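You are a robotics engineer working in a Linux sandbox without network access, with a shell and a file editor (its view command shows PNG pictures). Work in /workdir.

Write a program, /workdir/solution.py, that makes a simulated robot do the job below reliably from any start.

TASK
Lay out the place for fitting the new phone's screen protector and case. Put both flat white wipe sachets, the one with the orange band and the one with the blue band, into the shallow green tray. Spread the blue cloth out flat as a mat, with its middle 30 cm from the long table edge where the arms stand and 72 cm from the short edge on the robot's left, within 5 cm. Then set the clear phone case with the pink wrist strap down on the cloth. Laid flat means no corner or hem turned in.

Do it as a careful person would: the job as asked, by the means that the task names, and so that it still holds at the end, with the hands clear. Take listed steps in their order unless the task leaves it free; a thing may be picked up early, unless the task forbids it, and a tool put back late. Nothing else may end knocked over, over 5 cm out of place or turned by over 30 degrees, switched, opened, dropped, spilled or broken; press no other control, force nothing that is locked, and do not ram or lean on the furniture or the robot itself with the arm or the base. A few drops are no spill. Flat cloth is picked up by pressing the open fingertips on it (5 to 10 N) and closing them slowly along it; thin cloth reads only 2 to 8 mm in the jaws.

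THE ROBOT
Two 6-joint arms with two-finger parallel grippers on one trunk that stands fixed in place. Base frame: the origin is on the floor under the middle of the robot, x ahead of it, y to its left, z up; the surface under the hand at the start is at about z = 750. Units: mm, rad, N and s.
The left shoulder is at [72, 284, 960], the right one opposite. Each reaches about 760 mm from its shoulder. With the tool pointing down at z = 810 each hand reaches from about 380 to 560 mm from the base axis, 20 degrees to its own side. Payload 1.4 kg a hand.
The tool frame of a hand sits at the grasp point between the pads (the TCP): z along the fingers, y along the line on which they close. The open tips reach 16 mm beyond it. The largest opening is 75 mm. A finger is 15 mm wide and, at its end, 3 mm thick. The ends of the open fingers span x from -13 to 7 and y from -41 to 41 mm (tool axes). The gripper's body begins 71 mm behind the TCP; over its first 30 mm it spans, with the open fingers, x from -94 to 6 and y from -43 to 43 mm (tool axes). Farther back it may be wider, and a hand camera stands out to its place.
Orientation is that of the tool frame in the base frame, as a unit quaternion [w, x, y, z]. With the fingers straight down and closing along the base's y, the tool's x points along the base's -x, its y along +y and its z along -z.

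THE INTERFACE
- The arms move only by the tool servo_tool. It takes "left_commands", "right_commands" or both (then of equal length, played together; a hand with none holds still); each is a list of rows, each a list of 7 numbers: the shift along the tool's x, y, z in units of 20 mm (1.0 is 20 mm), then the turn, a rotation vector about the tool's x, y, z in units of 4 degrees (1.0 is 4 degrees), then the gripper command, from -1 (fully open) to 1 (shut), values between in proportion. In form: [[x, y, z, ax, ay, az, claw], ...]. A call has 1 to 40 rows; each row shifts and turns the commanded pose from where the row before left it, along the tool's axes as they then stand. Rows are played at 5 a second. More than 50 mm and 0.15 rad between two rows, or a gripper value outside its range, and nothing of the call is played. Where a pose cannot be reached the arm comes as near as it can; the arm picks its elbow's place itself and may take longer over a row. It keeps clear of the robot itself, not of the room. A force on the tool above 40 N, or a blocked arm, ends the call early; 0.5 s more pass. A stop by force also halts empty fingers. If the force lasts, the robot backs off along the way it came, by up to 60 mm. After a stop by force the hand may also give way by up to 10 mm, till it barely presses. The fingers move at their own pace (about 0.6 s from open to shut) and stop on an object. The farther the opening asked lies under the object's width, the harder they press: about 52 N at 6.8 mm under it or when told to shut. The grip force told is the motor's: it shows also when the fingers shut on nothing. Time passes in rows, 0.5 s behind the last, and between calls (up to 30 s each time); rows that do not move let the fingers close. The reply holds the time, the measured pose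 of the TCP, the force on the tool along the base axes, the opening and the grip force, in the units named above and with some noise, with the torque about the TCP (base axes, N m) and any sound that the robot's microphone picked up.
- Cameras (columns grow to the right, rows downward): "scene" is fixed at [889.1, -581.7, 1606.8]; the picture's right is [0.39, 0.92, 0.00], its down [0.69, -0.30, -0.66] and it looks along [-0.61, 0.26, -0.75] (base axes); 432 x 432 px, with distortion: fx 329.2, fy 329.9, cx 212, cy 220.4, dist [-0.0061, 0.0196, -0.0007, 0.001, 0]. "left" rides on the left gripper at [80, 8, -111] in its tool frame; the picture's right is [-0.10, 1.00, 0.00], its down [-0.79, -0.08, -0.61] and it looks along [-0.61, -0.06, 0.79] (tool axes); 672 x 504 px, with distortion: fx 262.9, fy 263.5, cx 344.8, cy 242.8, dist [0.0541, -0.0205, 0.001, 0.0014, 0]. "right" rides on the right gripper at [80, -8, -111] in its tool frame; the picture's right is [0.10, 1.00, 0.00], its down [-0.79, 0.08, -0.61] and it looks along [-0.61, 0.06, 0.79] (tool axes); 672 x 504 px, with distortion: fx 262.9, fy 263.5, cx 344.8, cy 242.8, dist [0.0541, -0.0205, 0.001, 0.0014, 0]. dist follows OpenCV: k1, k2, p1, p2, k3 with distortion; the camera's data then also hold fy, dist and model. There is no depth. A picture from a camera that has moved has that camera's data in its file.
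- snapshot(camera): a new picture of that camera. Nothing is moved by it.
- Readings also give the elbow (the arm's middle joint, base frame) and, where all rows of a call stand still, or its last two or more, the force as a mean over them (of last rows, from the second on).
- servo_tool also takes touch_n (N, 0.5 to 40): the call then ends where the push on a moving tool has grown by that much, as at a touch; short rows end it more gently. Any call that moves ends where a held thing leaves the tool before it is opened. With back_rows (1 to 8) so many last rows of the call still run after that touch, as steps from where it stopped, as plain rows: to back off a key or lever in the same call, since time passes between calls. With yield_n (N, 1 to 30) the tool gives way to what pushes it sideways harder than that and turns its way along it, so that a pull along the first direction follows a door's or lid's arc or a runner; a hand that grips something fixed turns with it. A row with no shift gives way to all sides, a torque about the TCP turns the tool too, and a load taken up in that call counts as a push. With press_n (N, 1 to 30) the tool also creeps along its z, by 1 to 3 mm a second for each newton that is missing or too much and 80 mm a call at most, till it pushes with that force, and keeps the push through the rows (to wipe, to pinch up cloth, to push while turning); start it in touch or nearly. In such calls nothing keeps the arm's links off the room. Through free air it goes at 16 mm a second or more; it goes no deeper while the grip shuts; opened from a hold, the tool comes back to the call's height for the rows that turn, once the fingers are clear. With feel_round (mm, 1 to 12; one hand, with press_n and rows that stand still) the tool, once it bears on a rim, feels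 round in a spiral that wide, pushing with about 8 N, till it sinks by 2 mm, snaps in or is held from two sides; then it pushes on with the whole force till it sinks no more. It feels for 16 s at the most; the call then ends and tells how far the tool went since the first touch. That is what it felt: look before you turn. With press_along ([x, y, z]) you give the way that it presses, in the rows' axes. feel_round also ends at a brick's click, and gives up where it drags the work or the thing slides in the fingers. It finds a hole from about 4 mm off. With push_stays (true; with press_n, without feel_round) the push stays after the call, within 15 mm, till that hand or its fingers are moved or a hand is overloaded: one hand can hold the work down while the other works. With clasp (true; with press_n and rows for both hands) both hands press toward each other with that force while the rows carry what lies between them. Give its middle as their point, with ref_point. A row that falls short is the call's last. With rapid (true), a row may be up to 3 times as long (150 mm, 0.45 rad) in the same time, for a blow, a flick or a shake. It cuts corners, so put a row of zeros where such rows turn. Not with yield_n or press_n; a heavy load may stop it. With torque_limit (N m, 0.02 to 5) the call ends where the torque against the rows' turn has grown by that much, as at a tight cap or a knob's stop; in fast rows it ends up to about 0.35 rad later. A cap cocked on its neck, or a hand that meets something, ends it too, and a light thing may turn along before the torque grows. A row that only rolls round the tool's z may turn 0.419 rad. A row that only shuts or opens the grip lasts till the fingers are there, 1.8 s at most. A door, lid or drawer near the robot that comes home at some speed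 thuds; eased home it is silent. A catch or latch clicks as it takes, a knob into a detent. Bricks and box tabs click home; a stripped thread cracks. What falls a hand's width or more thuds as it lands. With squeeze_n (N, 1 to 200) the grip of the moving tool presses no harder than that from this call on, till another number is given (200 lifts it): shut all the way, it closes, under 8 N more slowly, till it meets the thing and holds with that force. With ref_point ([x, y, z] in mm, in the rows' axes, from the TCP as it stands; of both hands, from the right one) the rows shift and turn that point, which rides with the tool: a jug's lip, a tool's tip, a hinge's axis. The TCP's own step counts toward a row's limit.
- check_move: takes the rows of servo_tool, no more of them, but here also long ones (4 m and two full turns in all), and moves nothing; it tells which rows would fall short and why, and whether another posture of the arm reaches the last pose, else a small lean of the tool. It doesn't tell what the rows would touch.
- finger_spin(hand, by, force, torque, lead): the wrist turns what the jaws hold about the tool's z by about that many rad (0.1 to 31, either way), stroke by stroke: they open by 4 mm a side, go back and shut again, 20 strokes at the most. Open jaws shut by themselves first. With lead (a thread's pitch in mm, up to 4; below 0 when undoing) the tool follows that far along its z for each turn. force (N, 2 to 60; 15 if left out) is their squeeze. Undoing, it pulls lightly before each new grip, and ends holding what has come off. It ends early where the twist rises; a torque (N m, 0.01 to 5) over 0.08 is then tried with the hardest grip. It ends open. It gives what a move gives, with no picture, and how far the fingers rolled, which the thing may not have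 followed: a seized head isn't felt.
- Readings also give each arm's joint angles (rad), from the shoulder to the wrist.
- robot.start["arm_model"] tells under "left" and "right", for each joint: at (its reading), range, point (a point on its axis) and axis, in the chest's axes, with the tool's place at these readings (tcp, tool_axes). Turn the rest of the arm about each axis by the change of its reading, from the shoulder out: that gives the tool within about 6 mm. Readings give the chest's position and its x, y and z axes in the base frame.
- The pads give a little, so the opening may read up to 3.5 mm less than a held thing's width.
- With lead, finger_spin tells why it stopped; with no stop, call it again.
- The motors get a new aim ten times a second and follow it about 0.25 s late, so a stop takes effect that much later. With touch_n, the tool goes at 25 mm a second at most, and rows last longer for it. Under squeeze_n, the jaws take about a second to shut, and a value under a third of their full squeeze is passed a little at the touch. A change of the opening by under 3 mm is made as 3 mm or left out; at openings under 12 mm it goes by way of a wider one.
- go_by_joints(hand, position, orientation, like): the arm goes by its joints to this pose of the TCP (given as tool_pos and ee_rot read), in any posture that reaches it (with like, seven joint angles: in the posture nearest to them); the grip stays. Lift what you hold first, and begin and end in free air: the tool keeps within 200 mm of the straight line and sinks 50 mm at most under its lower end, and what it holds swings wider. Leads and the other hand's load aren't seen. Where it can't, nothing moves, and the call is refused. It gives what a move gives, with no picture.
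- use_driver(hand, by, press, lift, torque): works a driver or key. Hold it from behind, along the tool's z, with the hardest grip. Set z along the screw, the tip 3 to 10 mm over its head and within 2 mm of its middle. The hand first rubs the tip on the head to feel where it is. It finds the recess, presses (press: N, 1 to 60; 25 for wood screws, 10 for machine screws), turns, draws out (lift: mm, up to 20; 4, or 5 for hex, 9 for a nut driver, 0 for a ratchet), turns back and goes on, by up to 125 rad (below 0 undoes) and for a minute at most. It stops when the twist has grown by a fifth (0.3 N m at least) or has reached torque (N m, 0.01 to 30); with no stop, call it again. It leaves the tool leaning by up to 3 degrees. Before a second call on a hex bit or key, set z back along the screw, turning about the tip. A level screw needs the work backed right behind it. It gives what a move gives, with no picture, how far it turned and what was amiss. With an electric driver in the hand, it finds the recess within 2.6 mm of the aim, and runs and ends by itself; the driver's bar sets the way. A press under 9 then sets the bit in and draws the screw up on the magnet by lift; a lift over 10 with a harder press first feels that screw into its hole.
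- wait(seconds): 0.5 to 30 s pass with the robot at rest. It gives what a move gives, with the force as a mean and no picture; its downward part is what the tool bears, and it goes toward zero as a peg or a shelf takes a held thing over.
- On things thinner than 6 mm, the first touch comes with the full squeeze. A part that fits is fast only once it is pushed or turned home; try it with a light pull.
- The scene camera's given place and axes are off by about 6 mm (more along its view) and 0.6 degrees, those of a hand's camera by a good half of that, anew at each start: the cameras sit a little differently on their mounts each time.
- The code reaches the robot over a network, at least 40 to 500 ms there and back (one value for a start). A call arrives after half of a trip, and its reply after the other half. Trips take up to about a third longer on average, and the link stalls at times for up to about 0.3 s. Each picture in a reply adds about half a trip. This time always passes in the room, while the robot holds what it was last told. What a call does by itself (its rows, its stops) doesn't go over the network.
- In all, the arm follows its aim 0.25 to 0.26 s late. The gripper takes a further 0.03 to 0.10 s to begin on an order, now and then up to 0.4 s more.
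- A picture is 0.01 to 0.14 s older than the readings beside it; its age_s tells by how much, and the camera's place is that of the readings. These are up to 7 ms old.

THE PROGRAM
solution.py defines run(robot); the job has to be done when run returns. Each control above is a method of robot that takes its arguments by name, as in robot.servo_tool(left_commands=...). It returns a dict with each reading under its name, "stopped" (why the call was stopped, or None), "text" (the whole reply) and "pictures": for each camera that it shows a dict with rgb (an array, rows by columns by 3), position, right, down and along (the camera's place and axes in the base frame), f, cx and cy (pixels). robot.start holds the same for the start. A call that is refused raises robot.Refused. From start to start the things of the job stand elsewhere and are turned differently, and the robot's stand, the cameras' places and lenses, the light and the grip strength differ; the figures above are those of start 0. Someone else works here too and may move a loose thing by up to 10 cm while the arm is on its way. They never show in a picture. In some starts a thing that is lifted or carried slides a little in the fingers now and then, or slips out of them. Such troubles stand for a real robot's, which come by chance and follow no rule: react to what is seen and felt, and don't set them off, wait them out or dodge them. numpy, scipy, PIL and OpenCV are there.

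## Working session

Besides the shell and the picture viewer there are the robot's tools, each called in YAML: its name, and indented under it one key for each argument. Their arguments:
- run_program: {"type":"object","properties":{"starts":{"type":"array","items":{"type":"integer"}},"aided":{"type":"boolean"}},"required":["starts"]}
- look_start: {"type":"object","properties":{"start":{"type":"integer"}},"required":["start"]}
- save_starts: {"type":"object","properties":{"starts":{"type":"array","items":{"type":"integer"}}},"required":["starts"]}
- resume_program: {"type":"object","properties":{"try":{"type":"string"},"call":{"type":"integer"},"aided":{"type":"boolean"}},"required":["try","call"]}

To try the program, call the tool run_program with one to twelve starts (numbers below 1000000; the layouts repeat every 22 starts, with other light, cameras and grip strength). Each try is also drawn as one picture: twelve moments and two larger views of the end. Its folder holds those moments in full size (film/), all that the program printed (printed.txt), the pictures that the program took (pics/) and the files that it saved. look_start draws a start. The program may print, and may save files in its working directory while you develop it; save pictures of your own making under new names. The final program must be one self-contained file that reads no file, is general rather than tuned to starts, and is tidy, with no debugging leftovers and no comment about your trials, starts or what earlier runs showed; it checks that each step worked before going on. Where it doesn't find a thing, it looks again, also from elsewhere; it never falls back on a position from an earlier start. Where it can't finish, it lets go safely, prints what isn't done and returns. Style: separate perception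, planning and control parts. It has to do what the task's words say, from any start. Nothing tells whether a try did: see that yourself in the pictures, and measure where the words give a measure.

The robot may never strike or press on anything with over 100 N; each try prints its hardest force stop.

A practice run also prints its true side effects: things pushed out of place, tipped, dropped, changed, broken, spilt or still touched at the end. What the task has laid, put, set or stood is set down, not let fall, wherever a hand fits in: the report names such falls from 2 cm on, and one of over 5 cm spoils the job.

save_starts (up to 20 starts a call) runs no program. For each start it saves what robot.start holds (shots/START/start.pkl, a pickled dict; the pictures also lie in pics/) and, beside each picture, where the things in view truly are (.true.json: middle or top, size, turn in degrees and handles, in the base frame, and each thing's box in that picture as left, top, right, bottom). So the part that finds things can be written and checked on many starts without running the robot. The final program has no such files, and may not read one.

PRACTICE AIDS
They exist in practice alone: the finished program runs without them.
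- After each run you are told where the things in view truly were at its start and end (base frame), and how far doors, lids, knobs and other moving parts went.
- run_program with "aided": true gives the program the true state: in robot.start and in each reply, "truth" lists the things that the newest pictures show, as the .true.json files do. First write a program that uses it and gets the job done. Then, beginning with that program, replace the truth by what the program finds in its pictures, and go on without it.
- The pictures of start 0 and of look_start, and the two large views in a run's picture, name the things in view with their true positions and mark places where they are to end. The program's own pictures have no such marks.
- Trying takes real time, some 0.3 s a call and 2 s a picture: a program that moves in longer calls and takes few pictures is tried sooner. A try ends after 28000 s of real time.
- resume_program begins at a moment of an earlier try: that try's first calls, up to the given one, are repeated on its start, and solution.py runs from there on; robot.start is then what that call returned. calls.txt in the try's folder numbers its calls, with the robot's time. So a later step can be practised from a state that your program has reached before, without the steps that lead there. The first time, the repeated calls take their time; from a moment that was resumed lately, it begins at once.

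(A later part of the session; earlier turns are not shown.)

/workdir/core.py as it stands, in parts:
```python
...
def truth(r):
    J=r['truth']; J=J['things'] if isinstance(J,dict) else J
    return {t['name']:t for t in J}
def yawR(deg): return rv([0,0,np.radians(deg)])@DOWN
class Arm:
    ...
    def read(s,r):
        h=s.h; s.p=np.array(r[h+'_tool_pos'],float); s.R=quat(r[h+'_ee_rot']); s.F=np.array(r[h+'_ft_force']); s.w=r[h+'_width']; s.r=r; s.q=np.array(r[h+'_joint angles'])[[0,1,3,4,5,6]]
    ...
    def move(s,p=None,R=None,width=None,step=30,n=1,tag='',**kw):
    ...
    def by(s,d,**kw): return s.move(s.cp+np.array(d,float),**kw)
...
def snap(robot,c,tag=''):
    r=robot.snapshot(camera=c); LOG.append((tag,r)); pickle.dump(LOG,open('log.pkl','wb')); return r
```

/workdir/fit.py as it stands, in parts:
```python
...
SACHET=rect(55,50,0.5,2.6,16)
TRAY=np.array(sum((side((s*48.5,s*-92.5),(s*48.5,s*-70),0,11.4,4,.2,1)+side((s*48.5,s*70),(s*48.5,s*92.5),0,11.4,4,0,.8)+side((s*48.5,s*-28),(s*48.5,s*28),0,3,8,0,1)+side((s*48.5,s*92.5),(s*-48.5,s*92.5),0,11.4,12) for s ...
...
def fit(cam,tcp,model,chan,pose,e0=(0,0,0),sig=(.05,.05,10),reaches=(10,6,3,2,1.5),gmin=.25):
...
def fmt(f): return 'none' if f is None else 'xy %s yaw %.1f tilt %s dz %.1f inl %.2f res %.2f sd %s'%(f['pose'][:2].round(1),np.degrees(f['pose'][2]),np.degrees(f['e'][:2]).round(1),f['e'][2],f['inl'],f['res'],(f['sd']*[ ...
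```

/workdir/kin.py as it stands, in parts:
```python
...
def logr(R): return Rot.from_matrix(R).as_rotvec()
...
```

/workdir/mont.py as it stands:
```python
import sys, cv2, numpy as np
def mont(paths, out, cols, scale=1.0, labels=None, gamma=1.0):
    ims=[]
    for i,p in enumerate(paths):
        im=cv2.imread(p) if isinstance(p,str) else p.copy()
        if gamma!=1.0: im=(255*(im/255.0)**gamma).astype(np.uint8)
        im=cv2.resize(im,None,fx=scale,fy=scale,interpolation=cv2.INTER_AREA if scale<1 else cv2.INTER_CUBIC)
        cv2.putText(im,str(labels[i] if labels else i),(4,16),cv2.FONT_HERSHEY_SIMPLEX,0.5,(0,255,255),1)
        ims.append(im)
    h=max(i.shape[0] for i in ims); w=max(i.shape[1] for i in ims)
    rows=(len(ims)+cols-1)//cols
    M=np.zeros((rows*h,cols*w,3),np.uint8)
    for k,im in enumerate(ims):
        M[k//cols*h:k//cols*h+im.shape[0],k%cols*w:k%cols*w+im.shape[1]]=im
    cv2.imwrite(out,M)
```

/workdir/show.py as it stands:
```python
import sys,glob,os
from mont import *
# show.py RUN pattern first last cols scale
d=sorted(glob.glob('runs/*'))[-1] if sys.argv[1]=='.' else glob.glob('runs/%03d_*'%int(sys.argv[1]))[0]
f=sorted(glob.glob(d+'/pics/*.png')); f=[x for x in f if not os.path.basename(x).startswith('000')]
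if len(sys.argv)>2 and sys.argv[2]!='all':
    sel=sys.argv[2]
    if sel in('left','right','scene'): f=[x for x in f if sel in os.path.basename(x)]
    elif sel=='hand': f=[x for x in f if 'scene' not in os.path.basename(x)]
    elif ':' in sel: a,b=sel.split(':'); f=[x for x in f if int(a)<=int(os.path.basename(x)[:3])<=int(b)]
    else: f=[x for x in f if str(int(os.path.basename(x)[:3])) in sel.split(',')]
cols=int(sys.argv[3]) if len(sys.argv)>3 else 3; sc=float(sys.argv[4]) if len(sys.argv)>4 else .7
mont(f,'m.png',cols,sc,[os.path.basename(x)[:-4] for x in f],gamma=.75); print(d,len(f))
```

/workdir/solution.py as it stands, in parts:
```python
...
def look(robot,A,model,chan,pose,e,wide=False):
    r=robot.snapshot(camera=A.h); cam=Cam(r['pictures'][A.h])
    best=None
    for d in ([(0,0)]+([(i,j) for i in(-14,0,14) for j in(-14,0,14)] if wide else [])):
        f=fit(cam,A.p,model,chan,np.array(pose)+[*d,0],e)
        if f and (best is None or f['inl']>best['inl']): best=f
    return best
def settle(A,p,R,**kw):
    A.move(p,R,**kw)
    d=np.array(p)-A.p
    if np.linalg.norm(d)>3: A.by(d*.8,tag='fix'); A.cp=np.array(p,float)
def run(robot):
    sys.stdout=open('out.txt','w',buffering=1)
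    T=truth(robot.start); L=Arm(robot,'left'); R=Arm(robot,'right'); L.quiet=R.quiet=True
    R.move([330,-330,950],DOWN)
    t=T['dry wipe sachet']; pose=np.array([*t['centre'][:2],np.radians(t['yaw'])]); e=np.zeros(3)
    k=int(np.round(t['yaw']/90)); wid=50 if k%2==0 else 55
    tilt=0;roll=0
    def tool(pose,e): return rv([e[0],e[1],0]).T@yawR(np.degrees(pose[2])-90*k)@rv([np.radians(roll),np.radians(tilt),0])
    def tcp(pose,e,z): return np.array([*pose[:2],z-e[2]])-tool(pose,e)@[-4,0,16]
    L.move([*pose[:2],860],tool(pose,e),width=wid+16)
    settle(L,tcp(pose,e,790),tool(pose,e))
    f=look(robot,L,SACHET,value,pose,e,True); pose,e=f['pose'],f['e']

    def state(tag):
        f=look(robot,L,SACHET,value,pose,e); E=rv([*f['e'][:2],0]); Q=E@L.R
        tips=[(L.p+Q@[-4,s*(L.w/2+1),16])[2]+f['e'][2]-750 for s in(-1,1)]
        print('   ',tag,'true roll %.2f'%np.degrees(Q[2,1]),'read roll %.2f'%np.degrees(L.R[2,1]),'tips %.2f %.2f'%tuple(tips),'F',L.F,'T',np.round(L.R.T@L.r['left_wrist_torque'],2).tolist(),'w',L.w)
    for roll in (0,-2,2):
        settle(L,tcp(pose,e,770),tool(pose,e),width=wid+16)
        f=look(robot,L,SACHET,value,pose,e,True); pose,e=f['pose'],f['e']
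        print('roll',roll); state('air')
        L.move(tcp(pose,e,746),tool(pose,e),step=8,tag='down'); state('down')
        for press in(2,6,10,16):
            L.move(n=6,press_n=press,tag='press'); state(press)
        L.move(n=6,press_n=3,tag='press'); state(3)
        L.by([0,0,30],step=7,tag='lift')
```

run_program:
  starts: [18]
  aided: true

```text
start 18: the program ran to its end; ended at 52 s after 56 calls; force stops 0; side effects: none; picture: runs/008_start18/film.png
truly, at the start (base frame, mm): dry wipe sachet middle [272.0, 274.0, 751.0], turned 67.0 degrees; fitting tray middle [407.0, 162.0, 756.0], turned -173.0 degrees; wet wipe sachet middle [298.0, 102.0, 751.0], turned 64.0 degrees; microfibre cloth middle [354.0, -102.0, 751.0], its own corners [[272.0, -31.0, 751.0], [284.0, -179.0, 751.0], [431.0, -171.0, 751.0], [419.0, -24.0, 751.0]], 100% lying open; clear middle patch top [500.0, -270.0, 750.0], turned -90.0 degrees; clear phone case middle [572.0, 334.0, 758.0], turned -133.0 degrees; screen protector middle [536.0, 354.0, 751.0], turned -170.0 degrees; backing film middle [540.0, 355.0, 751.0], turned -170.0 degrees; paper sleeve middle [534.0, 369.0, 752.0]; wrist strap middle [643.0, 203.0, 754.0]; trapezium card middle [336.0, -491.0, 750.0], turned -85.0 degrees; card holder middle [462.0, -457.0, 752.0], turned -92.0 degrees; triangle card middle [420.0, -481.0, 751.0], turned -54.0 degrees; strap collar middle [647.0, 258.0, 756.0], turned to -0.8 degrees (shut -95.0, open 95.0); circle card middle [400.0, -503.0, 750.0], turned -90.0 degrees; star card middle [360.0, -513.0, 751.0], turned -90.0 degrees
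truly, at the end (base frame, mm): dry wipe sachet middle [272.0, 274.0, 751.0], turned 67.0 degrees; fitting tray middle [407.0, 162.0, 756.0], turned -173.0 degrees; wet wipe sachet middle [298.0, 102.0, 751.0], turned 64.0 degrees; microfibre cloth middle [354.0, -102.0, 751.0], its own corners [[272.0, -31.0, 751.0], [284.0, -179.0, 751.0], [431.0, -171.0, 751.0], [419.0, -24.0, 751.0]], 100% lying open; clear middle patch top [500.0, -270.0, 750.0], turned -90.0 degrees; clear phone case middle [572.0, 334.0, 758.0], turned -133.0 degrees; trapezium card middle [336.0, -491.0, 750.0], turned -85.0 degrees; triangle card middle [420.0, -481.0, 751.0], turned -54.0 degrees; card holder middle [462.0, -457.0, 752.0], turned -92.0 degrees; star card middle [360.0, -513.0, 751.0], turned -90.0 degrees; circle card middle [400.0, -503.0, 750.0], turned -90.0 degrees; screen protector middle [536.0, 354.0, 751.0], turned -170.0 degrees; backing film middle [540.0, 355.0, 751.0], turned -170.0 degrees; paper sleeve middle [534.0, 369.0, 752.0]; clear wrapper middle [433.0, -583.0, 752.0]; square card middle [300.0, -608.0, 750.0], turned -80.0 degrees
truly, parts that move: strap collar turns from -95 (shut) to 95 (open) degrees: -0.8 at the start, -0.8 to -0.8 on the way, -0.8 at the end
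```

```bash
cd /workdir; cat runs/008*/out.txt
```

```text
roll 0
    air true roll 1.09 read roll -2.38 tips 17.82 19.21 F [-3.6 -0.1  1.9] T [-0.07, -0.03, -0.05] w 71.0
    down true roll 0.57 read roll -2.93 tips 0.05 0.78 F [-1.5 -1.2  5.5] T [-0.3, -0.21, -0.02] w 71.0
    2 true roll 0.62 read roll -2.93 tips 0.06 0.85 F [ 0.  -1.3  6.1] T [-0.28, -0.11, -0.01] w 71.0
    6 true roll 0.68 read roll -2.93 tips 0.04 0.90 F [-1.1 -1.9  8.9] T [-0.28, -0.17, -0.02] w 71.0
    10 true roll 0.56 read roll -2.93 tips 0.11 0.82 F [-2.5 -1.2 12.1] T [-0.45, -0.31, 0.06] w 71.0
    16 true roll 0.72 read roll -2.84 tips -0.03 0.89 F [-3.5 -2.1 18.8] T [-0.5, -0.44, 0.03] w 71.0
    3 true roll 0.73 read roll -2.84 tips 0.08 1.01 F [-0.4 -2.   8.8] T [-0.46, -0.26, 0.04] w 71.0
roll -2
    air true roll 0.64 read roll -1.95 tips 15.37 16.19 F [-0.3  0.9 -2.8] T [0.02, -0.04, 0.01] w 71.0
    down true roll 2.08 read roll -0.88 tips -0.13 2.52 F [0.4 0.4 9. ] T [0.28, -0.25, 0.03] w 71.0
    2 true roll 2.03 read roll -0.99 tips -0.09 2.50 F [0.4 1.8 6.2] T [0.29, -0.14, 0.04] w 71.0
    6 true roll 2.10 read roll -0.90 tips -0.17 2.51 F [0.1 1.7 9.4] T [0.31, -0.17, -0.02] w 71.0
    10 true roll 2.09 read roll -0.90 tips -0.11 2.56 F [-1.5  1.7 13.7] T [0.42, -0.29, -0.01] w 71.0
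    16 true roll 2.12 read roll -0.90 tips -0.23 2.47 F [-1.4  2.  18.3] T [0.53, -0.34, -0.02] w 71.0
    3 true roll 2.09 read roll -0.90 tips -0.09 2.57 F [0.2 1.  8.4] T [0.31, -0.24, 0.03] w 71.0
roll 2
    air true roll -1.41 read roll -4.40 tips 18.07 16.27 F [-3.4 -0.4 -1.1] T [-0.06, -0.05, 0.01] w 71.0
    down true roll -1.14 read roll -4.30 tips 1.89 0.44 F [-3.5 -1.9  7.4] T [-0.34, -0.17, 0.07] w 71.0
    2 true roll -1.14 read roll -4.32 tips 2.03 0.57 F [-1.  -0.7  6.1] T [-0.35, -0.16, 0.1] w 71.0
    6 true roll -1.17 read roll -4.32 tips 2.02 0.53 F [-1.9 -0.9  9.1] T [-0.36, -0.24, 0.09] w 71.0
    10 true roll -1.05 read roll -4.32 tips 1.88 0.54 F [-3.2 -1.  12.8] T [-0.5, -0.29, 0.11] w 71.0
    16 true roll -1.05 read roll -4.23 tips 1.89 0.56 F [-4.  -2.  18.2] T [-0.67, -0.41, 0.15] w 70.6
    3 true roll -0.95 read roll -4.22 tips 1.92 0.72 F [-1.  -1.9  7.7] T [-0.49, -0.25, 0.07] w 71.0
```

```bash
cd /workdir; python3 - <<'E'
s=open('solution.py').read()
s=s[:s.index("    t=T['dry wipe sachet']")]+'''
    name='wet wipe sachet'
    t=T[name]; pose=np.array([*t['centre'][:2],np.radians(t['yaw'])]); e=np.zeros(3); home=pose[:2].copy()
    k=2*int(np.round((t['yaw']+25)/180)); wid=50
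    tilt=0;roll=0
    def tool(pose,e): return rv([e[0],e[1],0]).T@yawR(np.degrees(pose[2])-90*k)@rv([np.radians(roll),np.radians(tilt),0])
    def tcp(pose,e,z): return np.array([*pose[:2],z-e[2]])-tool(pose,e)@[-4,0,16]
    L.move([*pose[:2],860],tool(pose,e),width=75)
    settle(L,tcp(pose,e,790),tool(pose,e))
    f=look(robot,L,SACHET,value,pose,e,True); pose,e=f['pose'],f['e']
    def intool(f):
        Q=rv([*f['e'][:2],0])@L.R; c=Q.T@(np.array([*f['pose'][:2],751.3])-L.p-[0,0,f['e'][2]])
        return 'c %s roll %.1f pitch %.1f inl %.2f'%(c,np.degrees(Q[2,1]),np.degrees(Q[2,0]),f['inl'])
    for sq,press,tilt,roll in [(15,6,0,0),(15,6,0,1.5),(15,6,0,-1.5),(15,6,0,3),(15,6,0,-3),(25,10,0,0),(25,10,0,2),(25,10,0,-2),(10,3,0,0),(10,3,0,1.5),(10,3,0,-1.5),(15,6,15,0),(15,6,-15,0),(15,6,-25,0),(15,6,25,0),(15,6,0,0)]:
        settle(L,tcp(pose,e,775),tool(pose,e),width=75)
        f=look(robot,L,SACHET,value,pose,e,True); pose,e=f['pose'],f['e']
        L.move(tcp(pose,e,746),tool(pose,e),step=8,tag='down')
        L.move(n=4,press_n=press,tag='press'); R0=L.R.copy(); T0=(L.R.T@L.r['left_wrist_torque'])[0]
        rows=[[0,0,0,0,0,0,1-w/37.5] for w in list(np.linspace(71,43,8))+[0,0,0]]
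        L.read(robot.servo_tool(left_commands=rows,squeeze_n=sq)); L.g=1
        w0=L.w; g=L.r['left_grasp_force']; p0=L.p.copy(); dr=np.degrees(logr(R0.T@L.R))
        r=L.by([0,0,40],step=5,tag='lift'); s=robot.snapshot(camera='left'); t=truth(s)[name]
        h=fit(Cam(s['pictures']['left']),L.p,SACHET,value,np.r_[pose[:2]+(L.p-p0)[:2],pose[2]],e-[0,0,L.p[2]-p0[2]],(.2,.2,10)) if t['centre'][2]>755 else None
        print(sq,press,tilt,roll,'Tx %.2f'%T0,'turn',dr,'w',w0,g,'->',L.w,'rise',(L.p-p0)[2].round(),'sachet',t['centre'][2],t['tilt'],(r['stopped'] or '')[:16],'|',intool(h) if h else '')
        if t['centre'][2]>755:
            L.move(np.r_[L.cp[:2]+home-pose[:2],L.cp[2]]); L.by([0,0,-(t['centre'][2]-751)-2],step=7); pose[:2]=home
        L.move(width=75,n=3)
'''
open('solution.py','w').write(s)
E
```

```text
(no output)
```

run_program:
  starts: [3,17]
  aided: true

```text
start 3: the program ran to its end; ended at 235 s after 167 calls; force stops 0; side effects: none; picture: runs/009_start3/film.png
truly, at the start (base frame, mm): dry wipe sachet middle [253.0, 228.0, 751.0], turned 178.0 degrees; fitting tray middle [327.0, 416.0, 756.0], turned -122.0 degrees; wet wipe sachet middle [376.0, 134.0, 751.0], turned -149.0 degrees; microfibre cloth middle [354.0, -52.0, 751.0], its own corners [[272.0, 18.0, 751.0], [284.0, -129.0, 751.0], [431.0, -121.0, 751.0], [419.0, 26.0, 751.0]], 100% lying open; clear middle patch top [500.0, -220.0, 750.0], turned -90.0 degrees; clear phone case middle [572.0, 384.0, 758.0], turned -133.0 degrees; card holder middle [461.0, -407.0, 752.0], turned -92.0 degrees; trapezium card middle [336.0, -441.0, 750.0], turned -86.0 degrees; triangle card middle [419.0, -431.0, 751.0], turned -54.0 degrees; screen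 protector middle [536.0, 404.0, 751.0], turned -170.0 degrees; backing film middle [540.0, 405.0, 751.0], turned -170.0 degrees; paper sleeve middle [534.0, 419.0, 752.0]; wrist strap middle [643.0, 253.0, 754.0]; circle card middle [400.0, -453.0, 750.0], turned -90.0 degrees; star card middle [359.0, -463.0, 751.0], turned -90.0 degrees; new phone middle [682.0, 76.0, 755.0], turned -90.0 degrees
truly, at the end (base frame, mm): dry wipe sachet middle [253.0, 228.0, 751.0], turned 178.0 degrees; fitting tray middle [327.0, 416.0, 756.0], turned -122.0 degrees; wet wipe sachet middle [377.0, 131.0, 751.0], turned -149.0 degrees; microfibre cloth middle [354.0, -52.0, 751.0], its own corners [[272.0, 18.0, 751.0], [284.0, -129.0, 751.0], [431.0, -121.0, 751.0], [419.0, 26.0, 751.0]], 100% lying open; clear middle patch top [500.0, -220.0, 750.0], turned -90.0 degrees; clear phone case middle [572.0, 384.0, 758.0], turned -133.0 degrees; trapezium card middle [336.0, -441.0, 750.0], turned -86.0 degrees; star card middle [359.0, -463.0, 751.0], turned -90.0 degrees; triangle card middle [419.0, -431.0, 751.0], turned -54.0 degrees; circle card middle [400.0, -453.0, 750.0], turned -90.0 degrees; card holder middle [461.0, -407.0, 752.0], turned -92.0 degrees; wrist strap middle [643.0, 253.0, 754.0]; clear wrapper middle [433.0, -533.0, 752.0]; square card middle [300.0, -558.0, 750.0], turned -80.0 degrees; new phone middle [682.0, 76.0, 755.0], turned -90.0 degrees; backing film middle [540.0, 405.0, 751.0], turned -170.0 degrees
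truly, parts that move: strap collar turns from -95 (shut) to 95 (open) degrees: -0.8 at the start, -0.8 to -0.8 on the way, -0.8 at the end

start 17: the program ran to its end; ended at 272 s after 174 calls; force stops 0; side effects: none; picture: runs/009_start17/film.png
truly, at the start (base frame, mm): dry wipe sachet middle [210.0, 384.0, 751.0], turned 25.0 degrees; fitting tray middle [336.0, 263.0, 756.0], turned -92.0 degrees; wet wipe sachet middle [344.0, 144.0, 751.0], turned 132.0 degrees; microfibre cloth middle [304.0, -2.0, 751.0], its own corners [[222.0, 68.0, 751.0], [234.0, -79.0, 751.0], [381.0, -71.0, 751.0], [369.0, 76.0, 751.0]], 100% lying open; clear middle patch top [450.0, -170.0, 750.0], turned -90.0 degrees; clear phone case middle [522.0, 434.0, 758.0], turned -133.0 degrees; wrist strap middle [593.0, 303.0, 754.0]; screen protector middle [486.0, 454.0, 751.0], turned -170.0 degrees; backing film middle [490.0, 455.0, 751.0], turned -170.0 degrees; paper sleeve middle [484.0, 469.0, 752.0]; strap collar middle [597.0, 358.0, 756.0], turned to -0.8 degrees (shut -95.0, open 95.0); new phone middle [632.0, 126.0, 755.0], turned -90.0 degrees; card holder middle [411.0, -357.0, 752.0], turned -92.0 degrees; trapezium card middle [286.0, -391.0, 750.0], turned -86.0 degrees; triangle card middle [369.0, -381.0, 751.0], turned -54.0 degrees
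truly, at the end (base frame, mm): dry wipe sachet middle [210.0, 384.0, 751.0], turned 25.0 degrees; fitting tray middle [336.0, 263.0, 756.0], turned -92.0 degrees; wet wipe sachet middle [347.0, 151.0, 751.0], turned 134.0 degrees; microfibre cloth middle [304.0, -2.0, 751.0], its own corners [[222.0, 68.0, 751.0], [234.0, -79.0, 751.0], [381.0, -71.0, 751.0], [369.0, 76.0, 751.0]], 100% lying open; clear middle patch top [450.0, -170.0, 750.0], turned -90.0 degrees; clear phone case middle [522.0, 434.0, 758.0], turned -133.0 degrees; triangle card middle [369.0, -381.0, 751.0], turned -54.0 degrees; trapezium card middle [286.0, -391.0, 750.0], turned -86.0 degrees; circle card middle [350.0, -403.0, 750.0], turned -90.0 degrees; star card middle [309.0, -413.0, 751.0], turned -90.0 degrees; card holder middle [411.0, -357.0, 752.0], turned -92.0 degrees; clear wrapper middle [383.0, -483.0, 752.0]; square card middle [250.0, -508.0, 750.0], turned -80.0 degrees; new phone middle [632.0, 126.0, 755.0], turned -90.0 degrees; wrist strap middle [593.0, 303.0, 754.0]; strap collar middle [597.0, 358.0, 756.0], turned to -0.8 degrees (shut -95.0, open 95.0)
truly, parts that move: strap collar turns from -95 (shut) to 95 (open) degrees: -0.8 at the start, -0.8 to -0.8 on the way, -0.8 at the end
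```

```bash
cd /workdir; cat runs/009*/out.txt
```

```text
15 6 0 0 Tx 0.23 turn [ 0.1  0.1 -0.2] w 49.4 13.4 -> 49.1 rise 23.0 sachet 773.0 1  | c [-4.4  1.  15.2] roll -0.4 pitch 0.2 inl 0.92
15 6 0 1.5 Tx -0.14 turn [-0.9 -0.3  0. ] w 49.4 14.0 -> 49.4 rise 24.0 sachet 775.0 2  | c [ 1.4  0.5 14.6] roll 0.1 pitch -0.2 inl 0.91
15 6 0 -1.5 Tx 0.16 turn [0.9 0.1 0.4] w 49.1 14.2 -> 29.0 rise 6.0 sachet 751.0 0 stopped in row 5 | 
15 6 0 3 Tx -0.11 turn [-0.8 -0.5  0.3] w 31.3 9.0 -> 8.8 rise 22.0 sachet 751.0 0  | 
15 6 0 -3 Tx 0.27 turn [ 1.1  0.8 -0.2] w 29.6 9.3 -> 6.9 rise 23.0 sachet 751.0 0  | 
25 10 0 0 Tx 0.05 turn [ 0.  -0.3  0.1] w 48.9 23.9 -> 48.9 rise 18.0 sachet 769.0 3  | c [-4.3  0.5 13.9] roll 2.2 pitch 0.2 inl 0.91
25 10 0 2 Tx -0.27 turn [-1.6 -0.1 -0.1] w 48.9 24.0 -> 48.9 rise 19.0 sachet 769.0 2  | c [ 0.   0.2 15.1] roll -0.4 pitch 0.6 inl 0.92
25 10 0 -2 Tx 0.24 turn [1.4 0.3 0.3] w 48.9 24.4 -> 48.9 rise 20.0 sachet 770.0 2  | c [ 0.7  0.7 15.3] roll -0.9 pitch 0.8 inl 0.92
10 3 0 0 Tx 0.06 turn [ 0.2 -0.1 -0.3] w 49.4 13.5 -> 49.1 rise 26.0 sachet 777.0 1  | c [-2.5  0.3 15. ] roll 0.2 pitch 1.0 inl 0.91
10 3 0 1.5 Tx -0.16 turn [-0.9 -0.3  0. ] w 49.4 8.6 -> 49.4 rise 26.0 sachet 777.0 2  | c [ 1.1  0.4 14.9] roll -0.8 pitch 0.4 inl 0.91
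10 3 0 -1.5 Tx 0.13 turn [ 0.6 -0.  -0.1] w 49.6 6.7 -> 49.6 rise 26.0 sachet 777.0 1  | c [-1.2  0.4 14.9] roll -0.4 pitch 0.7 inl 0.91
15 6 15 0 Tx -0.19 turn [-0.5 -0.   0.2] w 49.1 12.7 -> 49.1 rise 20.0 sachet 771.0 1  | c [-3.2  0.1 16. ] roll -1.7 pitch 15.2 inl 0.94
15 6 -15 0 Tx -0.25 turn [-0.1  0.   0.1] w 49.1 14.1 -> 49.1 rise 26.0 sachet 776.0 1  | c [-2.8  0.3 16.4] roll -0.3 pitch -13.8 inl 0.92
15 6 -25 0 Tx -0.24 turn [-0.2 -0.3  0.1] w 49.1 14.3 -> 49.1 rise 27.0 sachet 778.0 1  | c [-1.7  0.6 17.1] roll 0.3 pitch -23.6 inl 0.95
15 6 25 0 Tx -0.15 turn [0.  0.1 0.1] w 49.1 13.7 -> 49.1 rise 19.0 sachet 769.0 1  | c [-3.1  0.3 16.5] roll -1.7 pitch 23.8 inl 0.92
15 6 0 0 Tx -0.01 turn [ 0.1 -0.1 -0.1] w 49.1 13.5 -> 49.1 rise 24.0 sachet 774.0 2  | c [-3.5  0.5 14.6] roll -1.3 pitch 0.6 inl 0.91
15 6 0 0 Tx -0.34 turn [-0.5  0.2  0.2] w 49.2 13.6 -> 49.2 rise 21.0 sachet 772.0 1  | c [-2.4 -2.  14.4] roll 1.6 pitch 0.1 inl 0.95
15 6 0 1.5 Tx -0.25 turn [-1.5  0.4  0.3] w 49.3 12.8 -> 21.2 rise 14.0 sachet 751.0 0 stopped in row 6 | 
15 6 0 -1.5 Tx 0.21 turn [ 1.3 -0.4  0. ] w 49.2 13.6 -> 49.2 rise 22.0 sachet 773.0 2  | c [-0.8 -1.8 15.6] roll 1.0 pitch 0.9 inl 0.94
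15 6 0 3 Tx -0.20 turn [-1.4  1.  -0.5] w 34.0 9.4 -> 8.0 rise 23.0 sachet 751.0 0  | 
15 6 0 -3 Tx 0.23 turn [ 2.5 -0.  -0.3] w 28.3 9.3 -> 4.3 rise 18.0 sachet 751.0 0  | 
25 10 0 0 Tx -0.32 turn [-0.1  0.1  0.2] w 49.0 24.3 -> 49.0 rise 19.0 sachet 769.0 1  | c [-2.1 -1.5 15.6] roll 0.7 pitch 1.2 inl 0.94
25 10 0 2 Tx -0.23 turn [-1.6  0.2  0.1] w 49.0 23.2 -> 49.0 rise 20.0 sachet 771.0 1  | c [-0.1 -1.8 14.4] roll -0.8 pitch 0.6 inl 0.91
25 10 0 -2 Tx 0.26 turn [ 1.7 -0.   0. ] w 49.0 24.2 -> 49.0 rise 17.0 sachet 768.0 2  | c [-2.5 -1.8 14.2] roll 2.0 pitch 1.2 inl 0.81
10 3 0 0 Tx 0.14 turn [ 0.3  0.1 -0.4] w 49.3 11.5 -> 49.3 rise 25.0 sachet 775.0 1  | c [ 2.3 -2.  15.4] roll 0.9 pitch 0.6 inl 0.92
10 3 0 1.5 Tx -0.10 turn [-1.1  0.1  0.1] w 49.3 12.6 -> 19.9 rise 11.0 sachet 751.0 0 stopped in row 5 | 
10 3 0 -1.5 Tx 0.09 turn [ 1.  -0.3 -0.1] w 49.4 8.3 -> 35.8 rise 5.0 sachet 751.0 0 stopped in row 5 | 
15 6 15 0 Tx 0.13 turn [0.9 0.  0.1] w 49.2 14.2 -> 49.2 rise 23.0 sachet 773.0 3  | c [-2.5 -1.9 15.1] roll 0.3 pitch 17.5 inl 0.81
15 6 -15 0 Tx 0.23 turn [ 0.7 -0.5 -0.1] w 49.2 13.7 -> 49.2 rise 23.0 sachet 772.0 2  | c [ 1.4 -2.1 16.9] roll 0.3 pitch -13.1 inl 1.00
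15 6 -25 0 Tx 0.31 turn [ 0.8 -0.5 -0.4] w 49.2 13.6 -> 49.2 rise 23.0 sachet 774.0 2  | c [-1.6 -1.8 19.2] roll 0.9 pitch -22.7 inl 0.98
15 6 25 0 Tx -0.31 turn [ 0.2  0.  -0.3] w 49.3 11.8 -> 49.3 rise 18.0 sachet 768.0 0  | c [-1.6 -1.9 15.1] roll 1.7 pitch 27.0 inl 0.86
15 6 0 0 Tx 0.13 turn [ 0.7 -0.   0. ] w 49.3 12.5 -> 49.3 rise 22.0 sachet 772.0 2  | c [-1.2 -1.9 15.2] roll 0.6 pitch 2.1 inl 0.92
```

```bash
cd /workdir; python3 - <<'E'
s=open('solution.py').read()
s=s[:s.index("def run")]+'''
def run(robot):
    sys.stdout=open('out.txt','w',buffering=1)
    T=truth(robot.start); L=Arm(robot,'left'); R=Arm(robot,'right')
    R.move([330,-330,950],DOWN)
    tr=T['fitting tray']; pose=np.array([*tr['centre'][:2],np.radians(tr['yaw'])])
    L.move([*pose[:2]+[40,0],840],yawR(-20)); f=look(robot,L,TRAY,green,pose,np.zeros(3),True); e=f['e']; print(fmt(f))
    t=T['clear phone case']; c=np.array(t['centre']); a=np.radians(t['yaw']); u=np.array([np.cos(a),np.sin(a),0])
    g=c+39.5*u; yaw=t['yaw']+90; Q=rv([e[0],e[1],0]).T@yawR(yaw)
    def tcp(z): return np.array([*g[:2],z-e[2]])-Q@[-3,0,16]
    def rep(tag):
        r=snap(robot,'left'); r2=snap(robot,'scene'); t={**truth(r),**truth(r2)}
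        for n in('clear phone case','wrist strap','paper sleeve'): print('   ',tag,n,{k:v for k,v in t.get(n,{}).items() if k in('centre','yaw','tilt','corners','foot_top_z')})
    settle(L,tcp(830),Q,width=30); snap(robot,'left')
    settle(L,tcp(785),Q); snap(robot,'left')
    L.move(tcp(750),Q,step=6,tag='down'); snap(robot,'left')
    L.move(width=0,n=5,tag='close'); rep('closed')
    L.by([0,0,40],step=6,tag='lift'); rep('lift')
    L.by([-40,0,50],step=10,tag='lift'); rep('lift')
    L.by([-30,0,60],step=10,tag='lift'); rep('lift')
    L.move([470,60,900],yawR(-60),step=15); rep('carry')
    L.move([440,20,820],step=10); rep('low')
    L.move([420,20,768],step=6); rep('low')
    L.move(width=25,n=3); L.by([0,0,60]); rep('end')
'''
open('solution.py','w').write(s)
E
```

```text
(no output)
```

run_program:
  starts: [1]
  aided: true

```text
start 1: the program ran to its end; ended at 37 s after 36 calls; force stops 0; side effects: none; picture: runs/010_start1/film.png
truly, at the start (base frame, mm): dry wipe sachet middle [198.0, 232.0, 751.0], turned 33.0 degrees; fitting tray middle [351.0, 235.0, 756.0], turned -10.0 degrees; wet wipe sachet middle [211.0, 84.0, 751.0], turned 159.0 degrees; microfibre cloth middle [304.0, -52.0, 751.0], its own corners [[222.0, 18.0, 751.0], [234.0, -129.0, 751.0], [381.0, -121.0, 751.0], [369.0, 26.0, 751.0]], 100% lying open; clear middle patch top [450.0, -220.0, 750.0], turned -90.0 degrees; clear phone case middle [522.0, 384.0, 758.0], turned -133.0 degrees; screen protector middle [486.0, 404.0, 751.0], turned -170.0 degrees; backing film middle [490.0, 405.0, 751.0], turned -170.0 degrees; paper sleeve middle [484.0, 419.0, 752.0]; wrist strap middle [593.0, 253.0, 754.0]; card holder middle [411.0, -407.0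, 752.0], turned -92.0 degrees; new phone middle [632.0, 76.0, 755.0], turned -90.0 degrees; triangle card middle [369.0, -431.0, 751.0], turned -54.0 degrees; strap collar middle [597.0, 308.0, 756.0], turned to -0.8 degrees (shut -95.0, open 95.0); trapezium card middle [286.0, -441.0, 750.0], turned -86.0 degrees; circle card middle [350.0, -453.0, 750.0], turned -90.0 degrees
truly, at the end (base frame, mm): dry wipe sachet middle [198.0, 232.0, 751.0], turned 33.0 degrees; fitting tray middle [351.0, 235.0, 756.0], turned -10.0 degrees; wet wipe sachet middle [211.0, 84.0, 751.0], turned 159.0 degrees; microfibre cloth middle [304.0, -52.0, 751.0], its own corners [[222.0, 18.0, 751.0], [234.0, -129.0, 751.0], [381.0, -121.0, 751.0], [369.0, 26.0, 751.0]], 100% lying open; clear middle patch top [450.0, -220.0, 750.0], turned -90.0 degrees; clear phone case middle [455.0, 53.0, 772.0], turned -151.0 degrees; strap collar middle [501.0, -27.0, 776.0], turned to 95.0 degrees (shut -95.0, open 95.0); wrist strap middle [507.0, 7.0, 755.0]; triangle card middle [369.0, -431.0, 751.0], turned -54.0 degrees; card holder middle [411.0, -407.0, 752.0], turned -92.0 degrees; trapezium card middle [286.0, -441.0, 750.0], turned -86.0 degrees; new phone middle [632.0, 76.0, 755.0], turned -90.0 degrees; circle card middle [350.0, -453.0, 750.0], turned -90.0 degrees; star card middle [309.0, -463.0, 751.0], turned -90.0 degrees; clear wrapper middle [383.0, -533.0, 752.0]; square card middle [250.0, -558.0, 750.0], turned -80.0 degrees
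truly, parts that move: strap collar turns from -95 (shut) to 95 (open) degrees: -0.8 at the start, -2.6 to 95 on the way, 95 at the end
```

```bash
cd /workdir; cat runs/010*/out.txt | cut -c1-210; python3 show.py . left 4 .7
```

```text
 r at [ 329.3 -330.3  950. ] err [-0.7 -0.3  0. ] [-0.6  0.1 -0.2] F [1.  0.4 0.3] T [-0.09, 0.01, -0.06] w 75.0 0.0  t 2.4
 l at [386.9 234.5 841.2] err [-4.1 -0.5  1.2] [0.2 0.3 0.3] F [-6.5  1.4  1.4] T [0.01, 0.06, 0.06] w 75.0 0.1  t 4.5
xy [349.5 236.5] yaw -10.4 tilt [-0.1 -4.3] dz 6.4 inl 0.89 res 0.19 sd [0.6 0.8 0.1 0.4 0.4 0.3]
 l at [493.9 356.4 844.2] err [-0.2 -0.7  4.5] [ 0.1 -0.6  0.4] F [-3.5  0.   1.5] T [-0.05, 0.01, 0.07] w 30.2 0.0  t 7.0
fix l at [494.  356.4 840.7] err [-0.2 -1.3  4.5] [ 0.1 -0.4  0.4] F [-2.7 -0.3  0.5] T [0.01, 0.01, 0.01] w 30.2 0.1  t 7.8
 l at [497.4 356.8 797.6] err [ 3.3 -0.3  2.9] [ 0.1 -0.8  0.4] F [ 0.8 -1.8  2.5] T [-0.05, 0.08, 0.01] w 30.2 0.1  t 9.1
fix l at [491.9 356.5 791.1] err [ 0.5 -0.9 -1.3] [ 0.  -0.2  0.5] F [ 2.8 -0.3  0.9] T [-0.04, 0.03, 0.02] w 30.2 0.1  t 10.0
down l at [495.8 357.5 767.1] err [1.7 0.4 7.4] [ 0.3 -0.9  0.3] F [ 1.5 -0.2  5.6] T [-0.06, -0.01, 0.04] w 30.2 0.1  t 12.1
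close l at [497.7 360.1 769.1] err [3.6 3.  9.4] [ 1.1 -1.4 -0.1] F [ 2.5 -0.9  5.4] T [0.17, 0.11, 0.05] w 1.4 51.8  t 14.2
    closed clear phone case {'centre': [525.0, 389.0, 759.0], 'yaw': -133.0, 'tilt': 2, 'foot_top_z': [750.0, 768.0]}
    closed wrist strap {'centre': [592.0, 255.0, 754.0], 'corners': [[628.0, 244.0, 753.0], [605.0, 300.0, 756.0], [550.0, 240.0, 753.0], [596.0, 219.0, 753.0]]}
    closed paper sleeve {'centre': [483.0, 419.0, 752.0], 'corners': [[536.0, 349.0, 751.0], [510.0, 500.0, 752.0], [431.0, 487.0, 754.0], [457.0, 335.0, 754.0]]}
lift l at [486.5 357.7 784.2] err [ -7.6   0.6 -15.5] [ 0.4  1.3 -0.1] F [ 0.5 -0.8 -1.6] T [0.06, -0.01, 0.01] w 1.4 52.0  t 16.7
    lift clear phone case {'centre': [513.0, 386.0, 772.0], 'yaw': -133.0, 'tilt': 3, 'foot_top_z': [761.0, 783.0]}
    lift wrist strap {'centre': [591.0, 257.0, 754.0], 'corners': [[629.0, 250.0, 753.0], [599.0, 302.0, 760.0], [549.0, 239.0, 753.0], [597.0, 223.0, 753.0]]}
    lift paper sleeve {'centre': [483.0, 419.0, 752.0], 'corners': [[536.0, 349.0, 750.0], [510.0, 500.0, 752.0], [431.0, 487.0, 752.0], [456.0, 335.0, 751.0]]}
lift l at [452.4 358.4 838.8] err [ -1.7   1.3 -10.9] [0.4 0.2 0. ] F [ 7.1  0.  -0.6] T [0.09, -0.03, 0.07] w 1.4 51.9  t 19.3
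    lift clear phone case {'centre': [480.0, 386.0, 826.0], 'yaw': -133.0, 'tilt': 2, 'foot_top_z': [817.0, 836.0]}
    lift wrist strap {'centre': [567.0, 285.0, 768.0], 'corners': [[602.0, 291.0, 755.0], [564.0, 319.0, 799.0], [533.0, 261.0, 761.0], [556.0, 251.0, 753.0]]}
    lift paper sleeve {'centre': [483.0, 419.0, 752.0], 'corners': [[536.0, 349.0, 750.0], [510.0, 500.0, 752.0], [431.0, 487.0, 752.0], [456.0, 335.0, 751.0]]}
lift l at [422.2 358.3 898.4] err [ -1.9   1.2 -11.3] [0.3 0.3 0. ] F [5.7 0.2 0.1] T [0.06, -0.02, 0.03] w 1.4 51.7  t 21.8
    lift clear phone case {'centre': [450.0, 386.0, 886.0], 'yaw': -133.0, 'tilt': 2, 'foot_top_z': [876.0, 895.0]}
    lift wrist strap {'centre': [515.0, 315.0, 808.0], 'corners': [[533.0, 344.0, 796.0], [533.0, 344.0, 796.0], [493.0, 281.0, 795.0], [493.0, 281.0, 795.0]]}
    lift paper sleeve {'centre': [483.0, 419.0, 752.0], 'corners': [[536.0, 349.0, 750.0], [510.0, 500.0, 752.0], [431.0, 487.0, 752.0], [456.0, 335.0, 751.0]]}
 l at [464.9  76.2 895.4] err [-5.1 16.2 -4.6] [-0.7  0.2  0.8] F [ 6.  -4.2  2.3] T [0.03, 0.09, -0.03] w 1.4 52.0  t 27.1
    carry clear phone case {'centre': [498.0, 88.0, 884.0], 'yaw': -149.0, 'tilt': 3, 'foot_top_z': [874.0, 894.0]}
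    carry wrist strap {'centre': [540.0, 3.0, 814.0], 'corners': [[567.0, 23.0, 803.0], [567.0, 23.0, 803.0], [506.0, -20.0, 801.0], [506.0, -20.0, 801.0]]}
    carry paper sleeve {}
 l at [436.6  34.1 818.6] err [-3.4 14.1 -1.4] [-1.1 -0.   0.8] F [ 6.8 -3.4  1.5] T [0.0, 0.11, -0.07] w 1.4 52.1  t 30.4
    low clear phone case {'centre': [469.0, 46.0, 805.0], 'yaw': -149.0, 'tilt': 3, 'foot_top_z': [795.0, 815.0]}
    low wrist strap {'centre': [512.0, -6.0, 761.0], 'corners': [[554.0, 0.0, 753.0], [478.0, 20.0, 753.0], [469.0, 2.0, 759.0], [521.0, -36.0, 775.0]]}
    low paper sleeve {}
 l at [424.5  31.8 781.5] err [ 4.5 11.8 13.5] [-0.8 -1.8  0.8] F [ 4.9 -3.9  7.6] T [0.05, -0.15, -0.01] w 1.4 52.1  t 33.6
    low clear phone case {'centre': [459.0, 43.0, 772.0], 'yaw': -149.0, 'tilt': 10, 'foot_top_z': [749.0, 794.0]}
    low wrist strap {'centre': [510.0, -2.0, 755.0], 'corners': [[554.0, 5.0, 754.0], [486.0, 28.0, 753.0], [469.0, 8.0, 758.0], [514.0, -38.0, 753.0]]}
    low paper sleeve {}
 l at [421.6  33.  774.5] err [ 1.6 13.   6.5] [-0.6 -1.3  0.7] F [0.9 0.3 2.2] T [0.09, 0.02, 0.01] w 25.4 0.0  t 35.5
 l at [413.2  40.1 812.9] err [ -6.8  20.1 -15.1] [0.9 0.7 0.7] F [-5.1  3.7 -1.4] T [0.02, -0.08, -0.05] w 25.4 0.1  t 36.6
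    end clear phone case {'centre': [455.0, 53.0, 772.0], 'yaw': -151.0, 'tilt': 11, 'foot_top_z': [750.0, 794.0]}
    end wrist strap {'centre': [507.0, 7.0, 755.0], 'corners': [[550.0, 9.0, 754.0], [486.0, 40.0, 753.0], [468.0, 21.0, 755.0], [508.0, -30.0, 756.0]]}
    end paper sleeve {}
runs/010_start1 12
```

View /workdir/m.png

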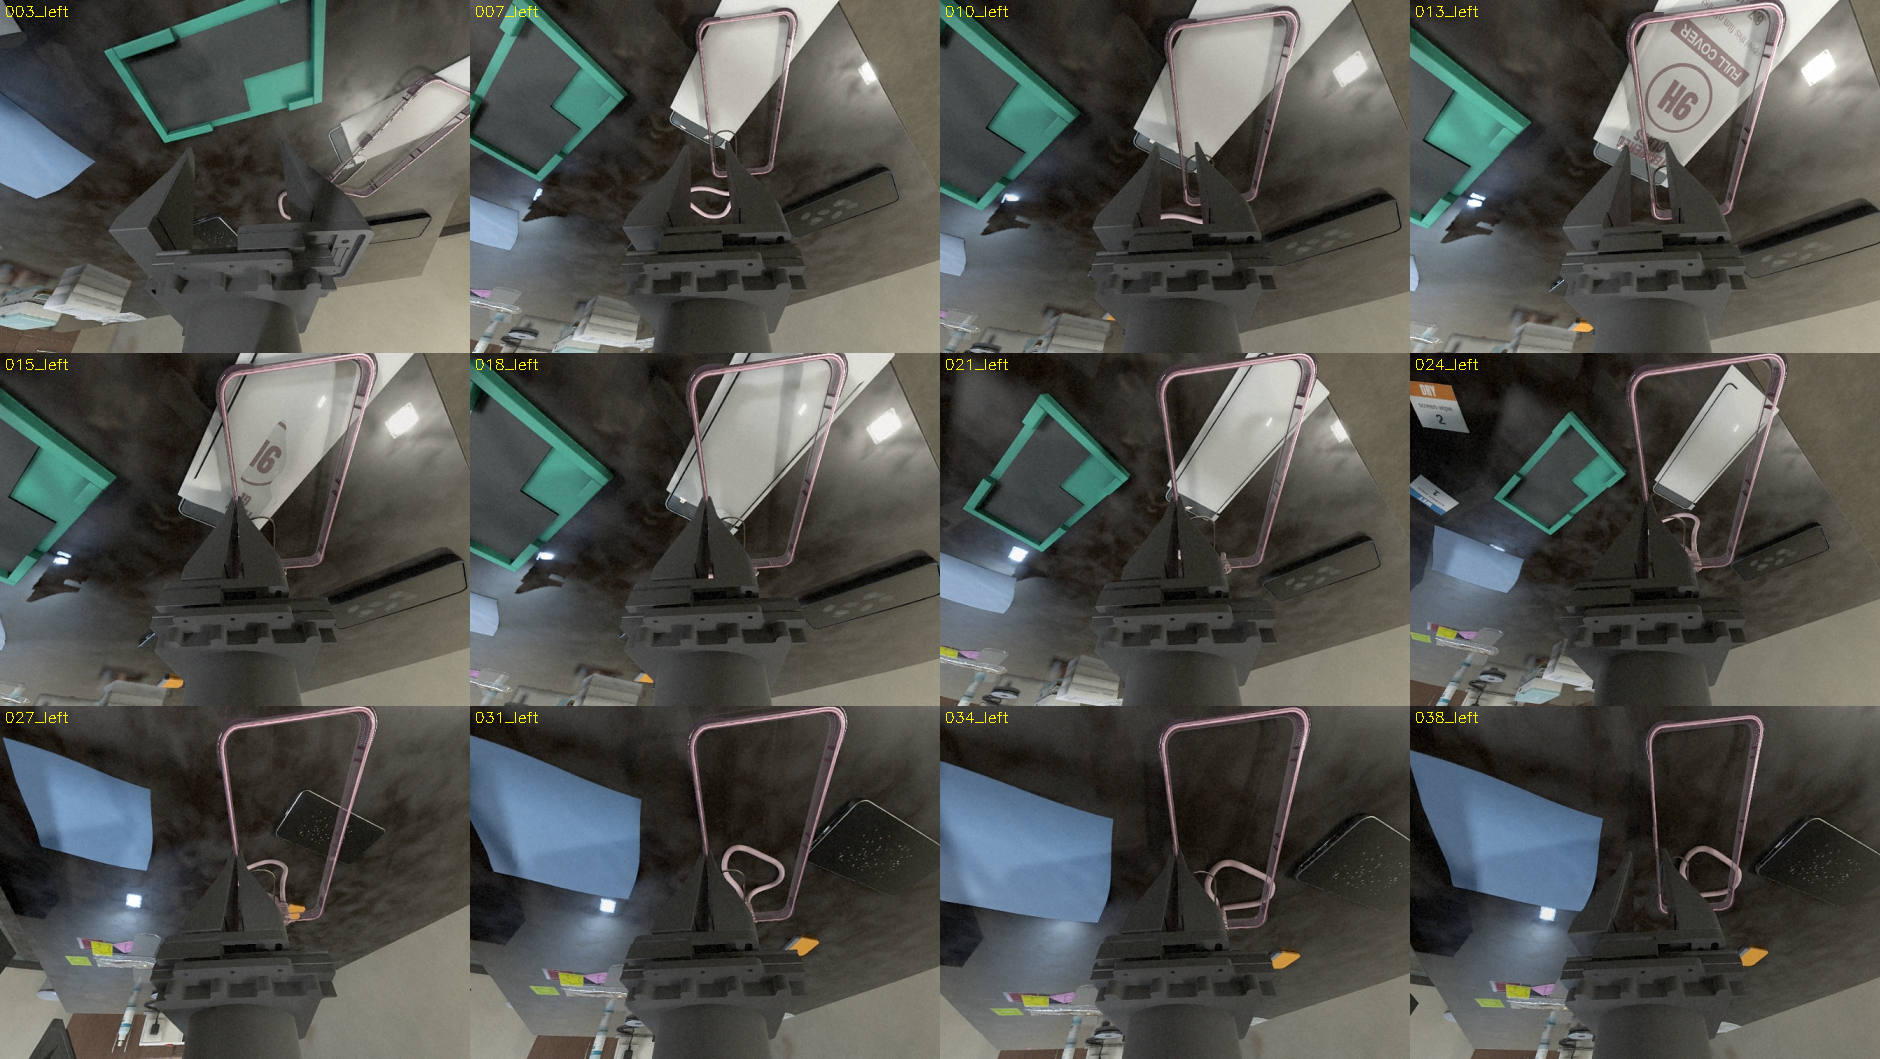

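save_starts:
  starts: [22,23,24,25,26,27,28,29,30,31,32,33,34,35,36,37,38,39,40,41]

```text
shots/22: start.pkl, pics/000_scene.true.json, pics/000_right.true.json, pics/000_left.true.json
shots/23: start.pkl, pics/000_scene.true.json, pics/000_right.true.json, pics/000_left.true.json
shots/24: start.pkl, pics/000_scene.true.json, pics/000_right.true.json, pics/000_left.true.json
shots/25: start.pkl, pics/000_scene.true.json, pics/000_right.true.json, pics/000_left.true.json
shots/26: start.pkl, pics/000_scene.true.json, pics/000_right.true.json, pics/000_left.true.json
shots/27: start.pkl, pics/000_scene.true.json, pics/000_right.true.json, pics/000_left.true.json
shots/28: start.pkl, pics/000_scene.true.json, pics/000_right.true.json, pics/000_left.true.json
shots/29: start.pkl, pics/000_scene.true.json, pics/000_right.true.json, pics/000_left.true.json
shots/30: start.pkl, pics/000_scene.true.json, pics/000_right.true.json, pics/000_left.true.json
shots/31: start.pkl, pics/000_scene.true.json, pics/000_right.true.json, pics/000_left.true.json
shots/32: start.pkl, pics/000_scene.true.json, pics/000_right.true.json, pics/000_left.true.json
shots/33: start.pkl, pics/000_scene.true.json, pics/000_right.true.json, pics/000_left.true.json
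shots/34: start.pkl, pics/000_scene.true.json, pics/000_right.true.json, pics/000_left.true.json
shots/35: start.pkl, pics/000_scene.true.json, pics/000_right.true.json, pics/000_left.true.json
shots/36: start.pkl, pics/000_scene.true.json, pics/000_right.true.json, pics/000_left.true.json
shots/37: start.pkl, pics/000_scene.true.json, pics/000_right.true.json, pics/000_left.true.json
shots/38: start.pkl, pics/000_scene.true.json, pics/000_right.true.json, pics/000_left.true.json
shots/39: start.pkl, pics/000_scene.true.json, pics/000_right.true.json, pics/000_left.true.json
shots/40: start.pkl, pics/000_scene.true.json, pics/000_right.true.json, pics/000_left.true.json
shots/41: start.pkl, pics/000_scene.true.json, pics/000_right.true.json, pics/000_left.true.json
```

save_starts:
  starts: [42,43,44,45,46,47,48,49,50,51,52,53,54,55,56,57,58,59,60,61]

```text
shots/42: start.pkl, pics/000_scene.true.json, pics/000_right.true.json, pics/000_left.true.json
shots/43: start.pkl, pics/000_scene.true.json, pics/000_right.true.json, pics/000_left.true.json
shots/44: start.pkl, pics/000_scene.true.json, pics/000_right.true.json, pics/000_left.true.json
shots/45: start.pkl, pics/000_scene.true.json, pics/000_right.true.json, pics/000_left.true.json
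shots/46: start.pkl, pics/000_scene.true.json, pics/000_right.true.json, pics/000_left.true.json
shots/47: start.pkl, pics/000_scene.true.json, pics/000_right.true.json, pics/000_left.true.json
shots/48: start.pkl, pics/000_scene.true.json, pics/000_right.true.json, pics/000_left.true.json
shots/49: start.pkl, pics/000_scene.true.json, pics/000_right.true.json, pics/000_left.true.json
shots/50: start.pkl, pics/000_scene.true.json, pics/000_right.true.json, pics/000_left.true.json
shots/51: start.pkl, pics/000_scene.true.json, pics/000_right.true.json, pics/000_left.true.json
shots/52: start.pkl, pics/000_scene.true.json, pics/000_right.true.json, pics/000_left.true.json
shots/53: start.pkl, pics/000_scene.true.json, pics/000_right.true.json, pics/000_left.true.json
shots/54: start.pkl, pics/000_scene.true.json, pics/000_right.true.json, pics/000_left.true.json
shots/55: start.pkl, pics/000_scene.true.json, pics/000_right.true.json, pics/000_left.true.json
shots/56: start.pkl, pics/000_scene.true.json, pics/000_right.true.json, pics/000_left.true.json
shots/57: start.pkl, pics/000_scene.true.json, pics/000_right.true.json, pics/000_left.true.json
shots/58: start.pkl, pics/000_scene.true.json, pics/000_right.true.json, pics/000_left.true.json
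shots/59: start.pkl, pics/000_scene.true.json, pics/000_right.true.json, pics/000_left.true.json
shots/60: start.pkl, pics/000_scene.true.json, pics/000_right.true.json, pics/000_left.true.json
shots/61: start.pkl, pics/000_scene.true.json, pics/000_right.true.json, pics/000_left.true.json
```

save_starts:
  starts: [62,63,64,65,66,67,68,69,70,71,72,73,74,75,76,77,78,79,80,81]

```text
shots/62: start.pkl, pics/000_scene.true.json, pics/000_right.true.json, pics/000_left.true.json
shots/63: start.pkl, pics/000_scene.true.json, pics/000_right.true.json, pics/000_left.true.json
shots/64: start.pkl, pics/000_scene.true.json, pics/000_right.true.json, pics/000_left.true.json
shots/65: start.pkl, pics/000_scene.true.json, pics/000_right.true.json, pics/000_left.true.json
shots/66: start.pkl, pics/000_scene.true.json, pics/000_right.true.json, pics/000_left.true.json
shots/67: start.pkl, pics/000_scene.true.json, pics/000_right.true.json, pics/000_left.true.json
shots/68: start.pkl, pics/000_scene.true.json, pics/000_right.true.json, pics/000_left.true.json
shots/69: start.pkl, pics/000_scene.true.json, pics/000_right.true.json, pics/000_left.true.json
shots/70: start.pkl, pics/000_scene.true.json, pics/000_right.true.json, pics/000_left.true.json
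shots/71: start.pkl, pics/000_scene.true.json, pics/000_right.true.json, pics/000_left.true.json
shots/72: start.pkl, pics/000_scene.true.json, pics/000_right.true.json, pics/000_left.true.json
shots/73: start.pkl, pics/000_scene.true.json, pics/000_right.true.json, pics/000_left.true.json
shots/74: start.pkl, pics/000_scene.true.json, pics/000_right.true.json, pics/000_left.true.json
shots/75: start.pkl, pics/000_scene.true.json, pics/000_right.true.json, pics/000_left.true.json
shots/76: start.pkl, pics/000_scene.true.json, pics/000_right.true.json, pics/000_left.true.json
shots/77: start.pkl, pics/000_scene.true.json, pics/000_right.true.json, pics/000_left.true.json
shots/78: start.pkl, pics/000_scene.true.json, pics/000_right.true.json, pics/000_left.true.json
shots/79: start.pkl, pics/000_scene.true.json, pics/000_right.true.json, pics/000_left.true.json
shots/80: start.pkl, pics/000_scene.true.json, pics/000_right.true.json, pics/000_left.true.json
shots/81: start.pkl, pics/000_scene.true.json, pics/000_right.true.json, pics/000_left.true.json
```

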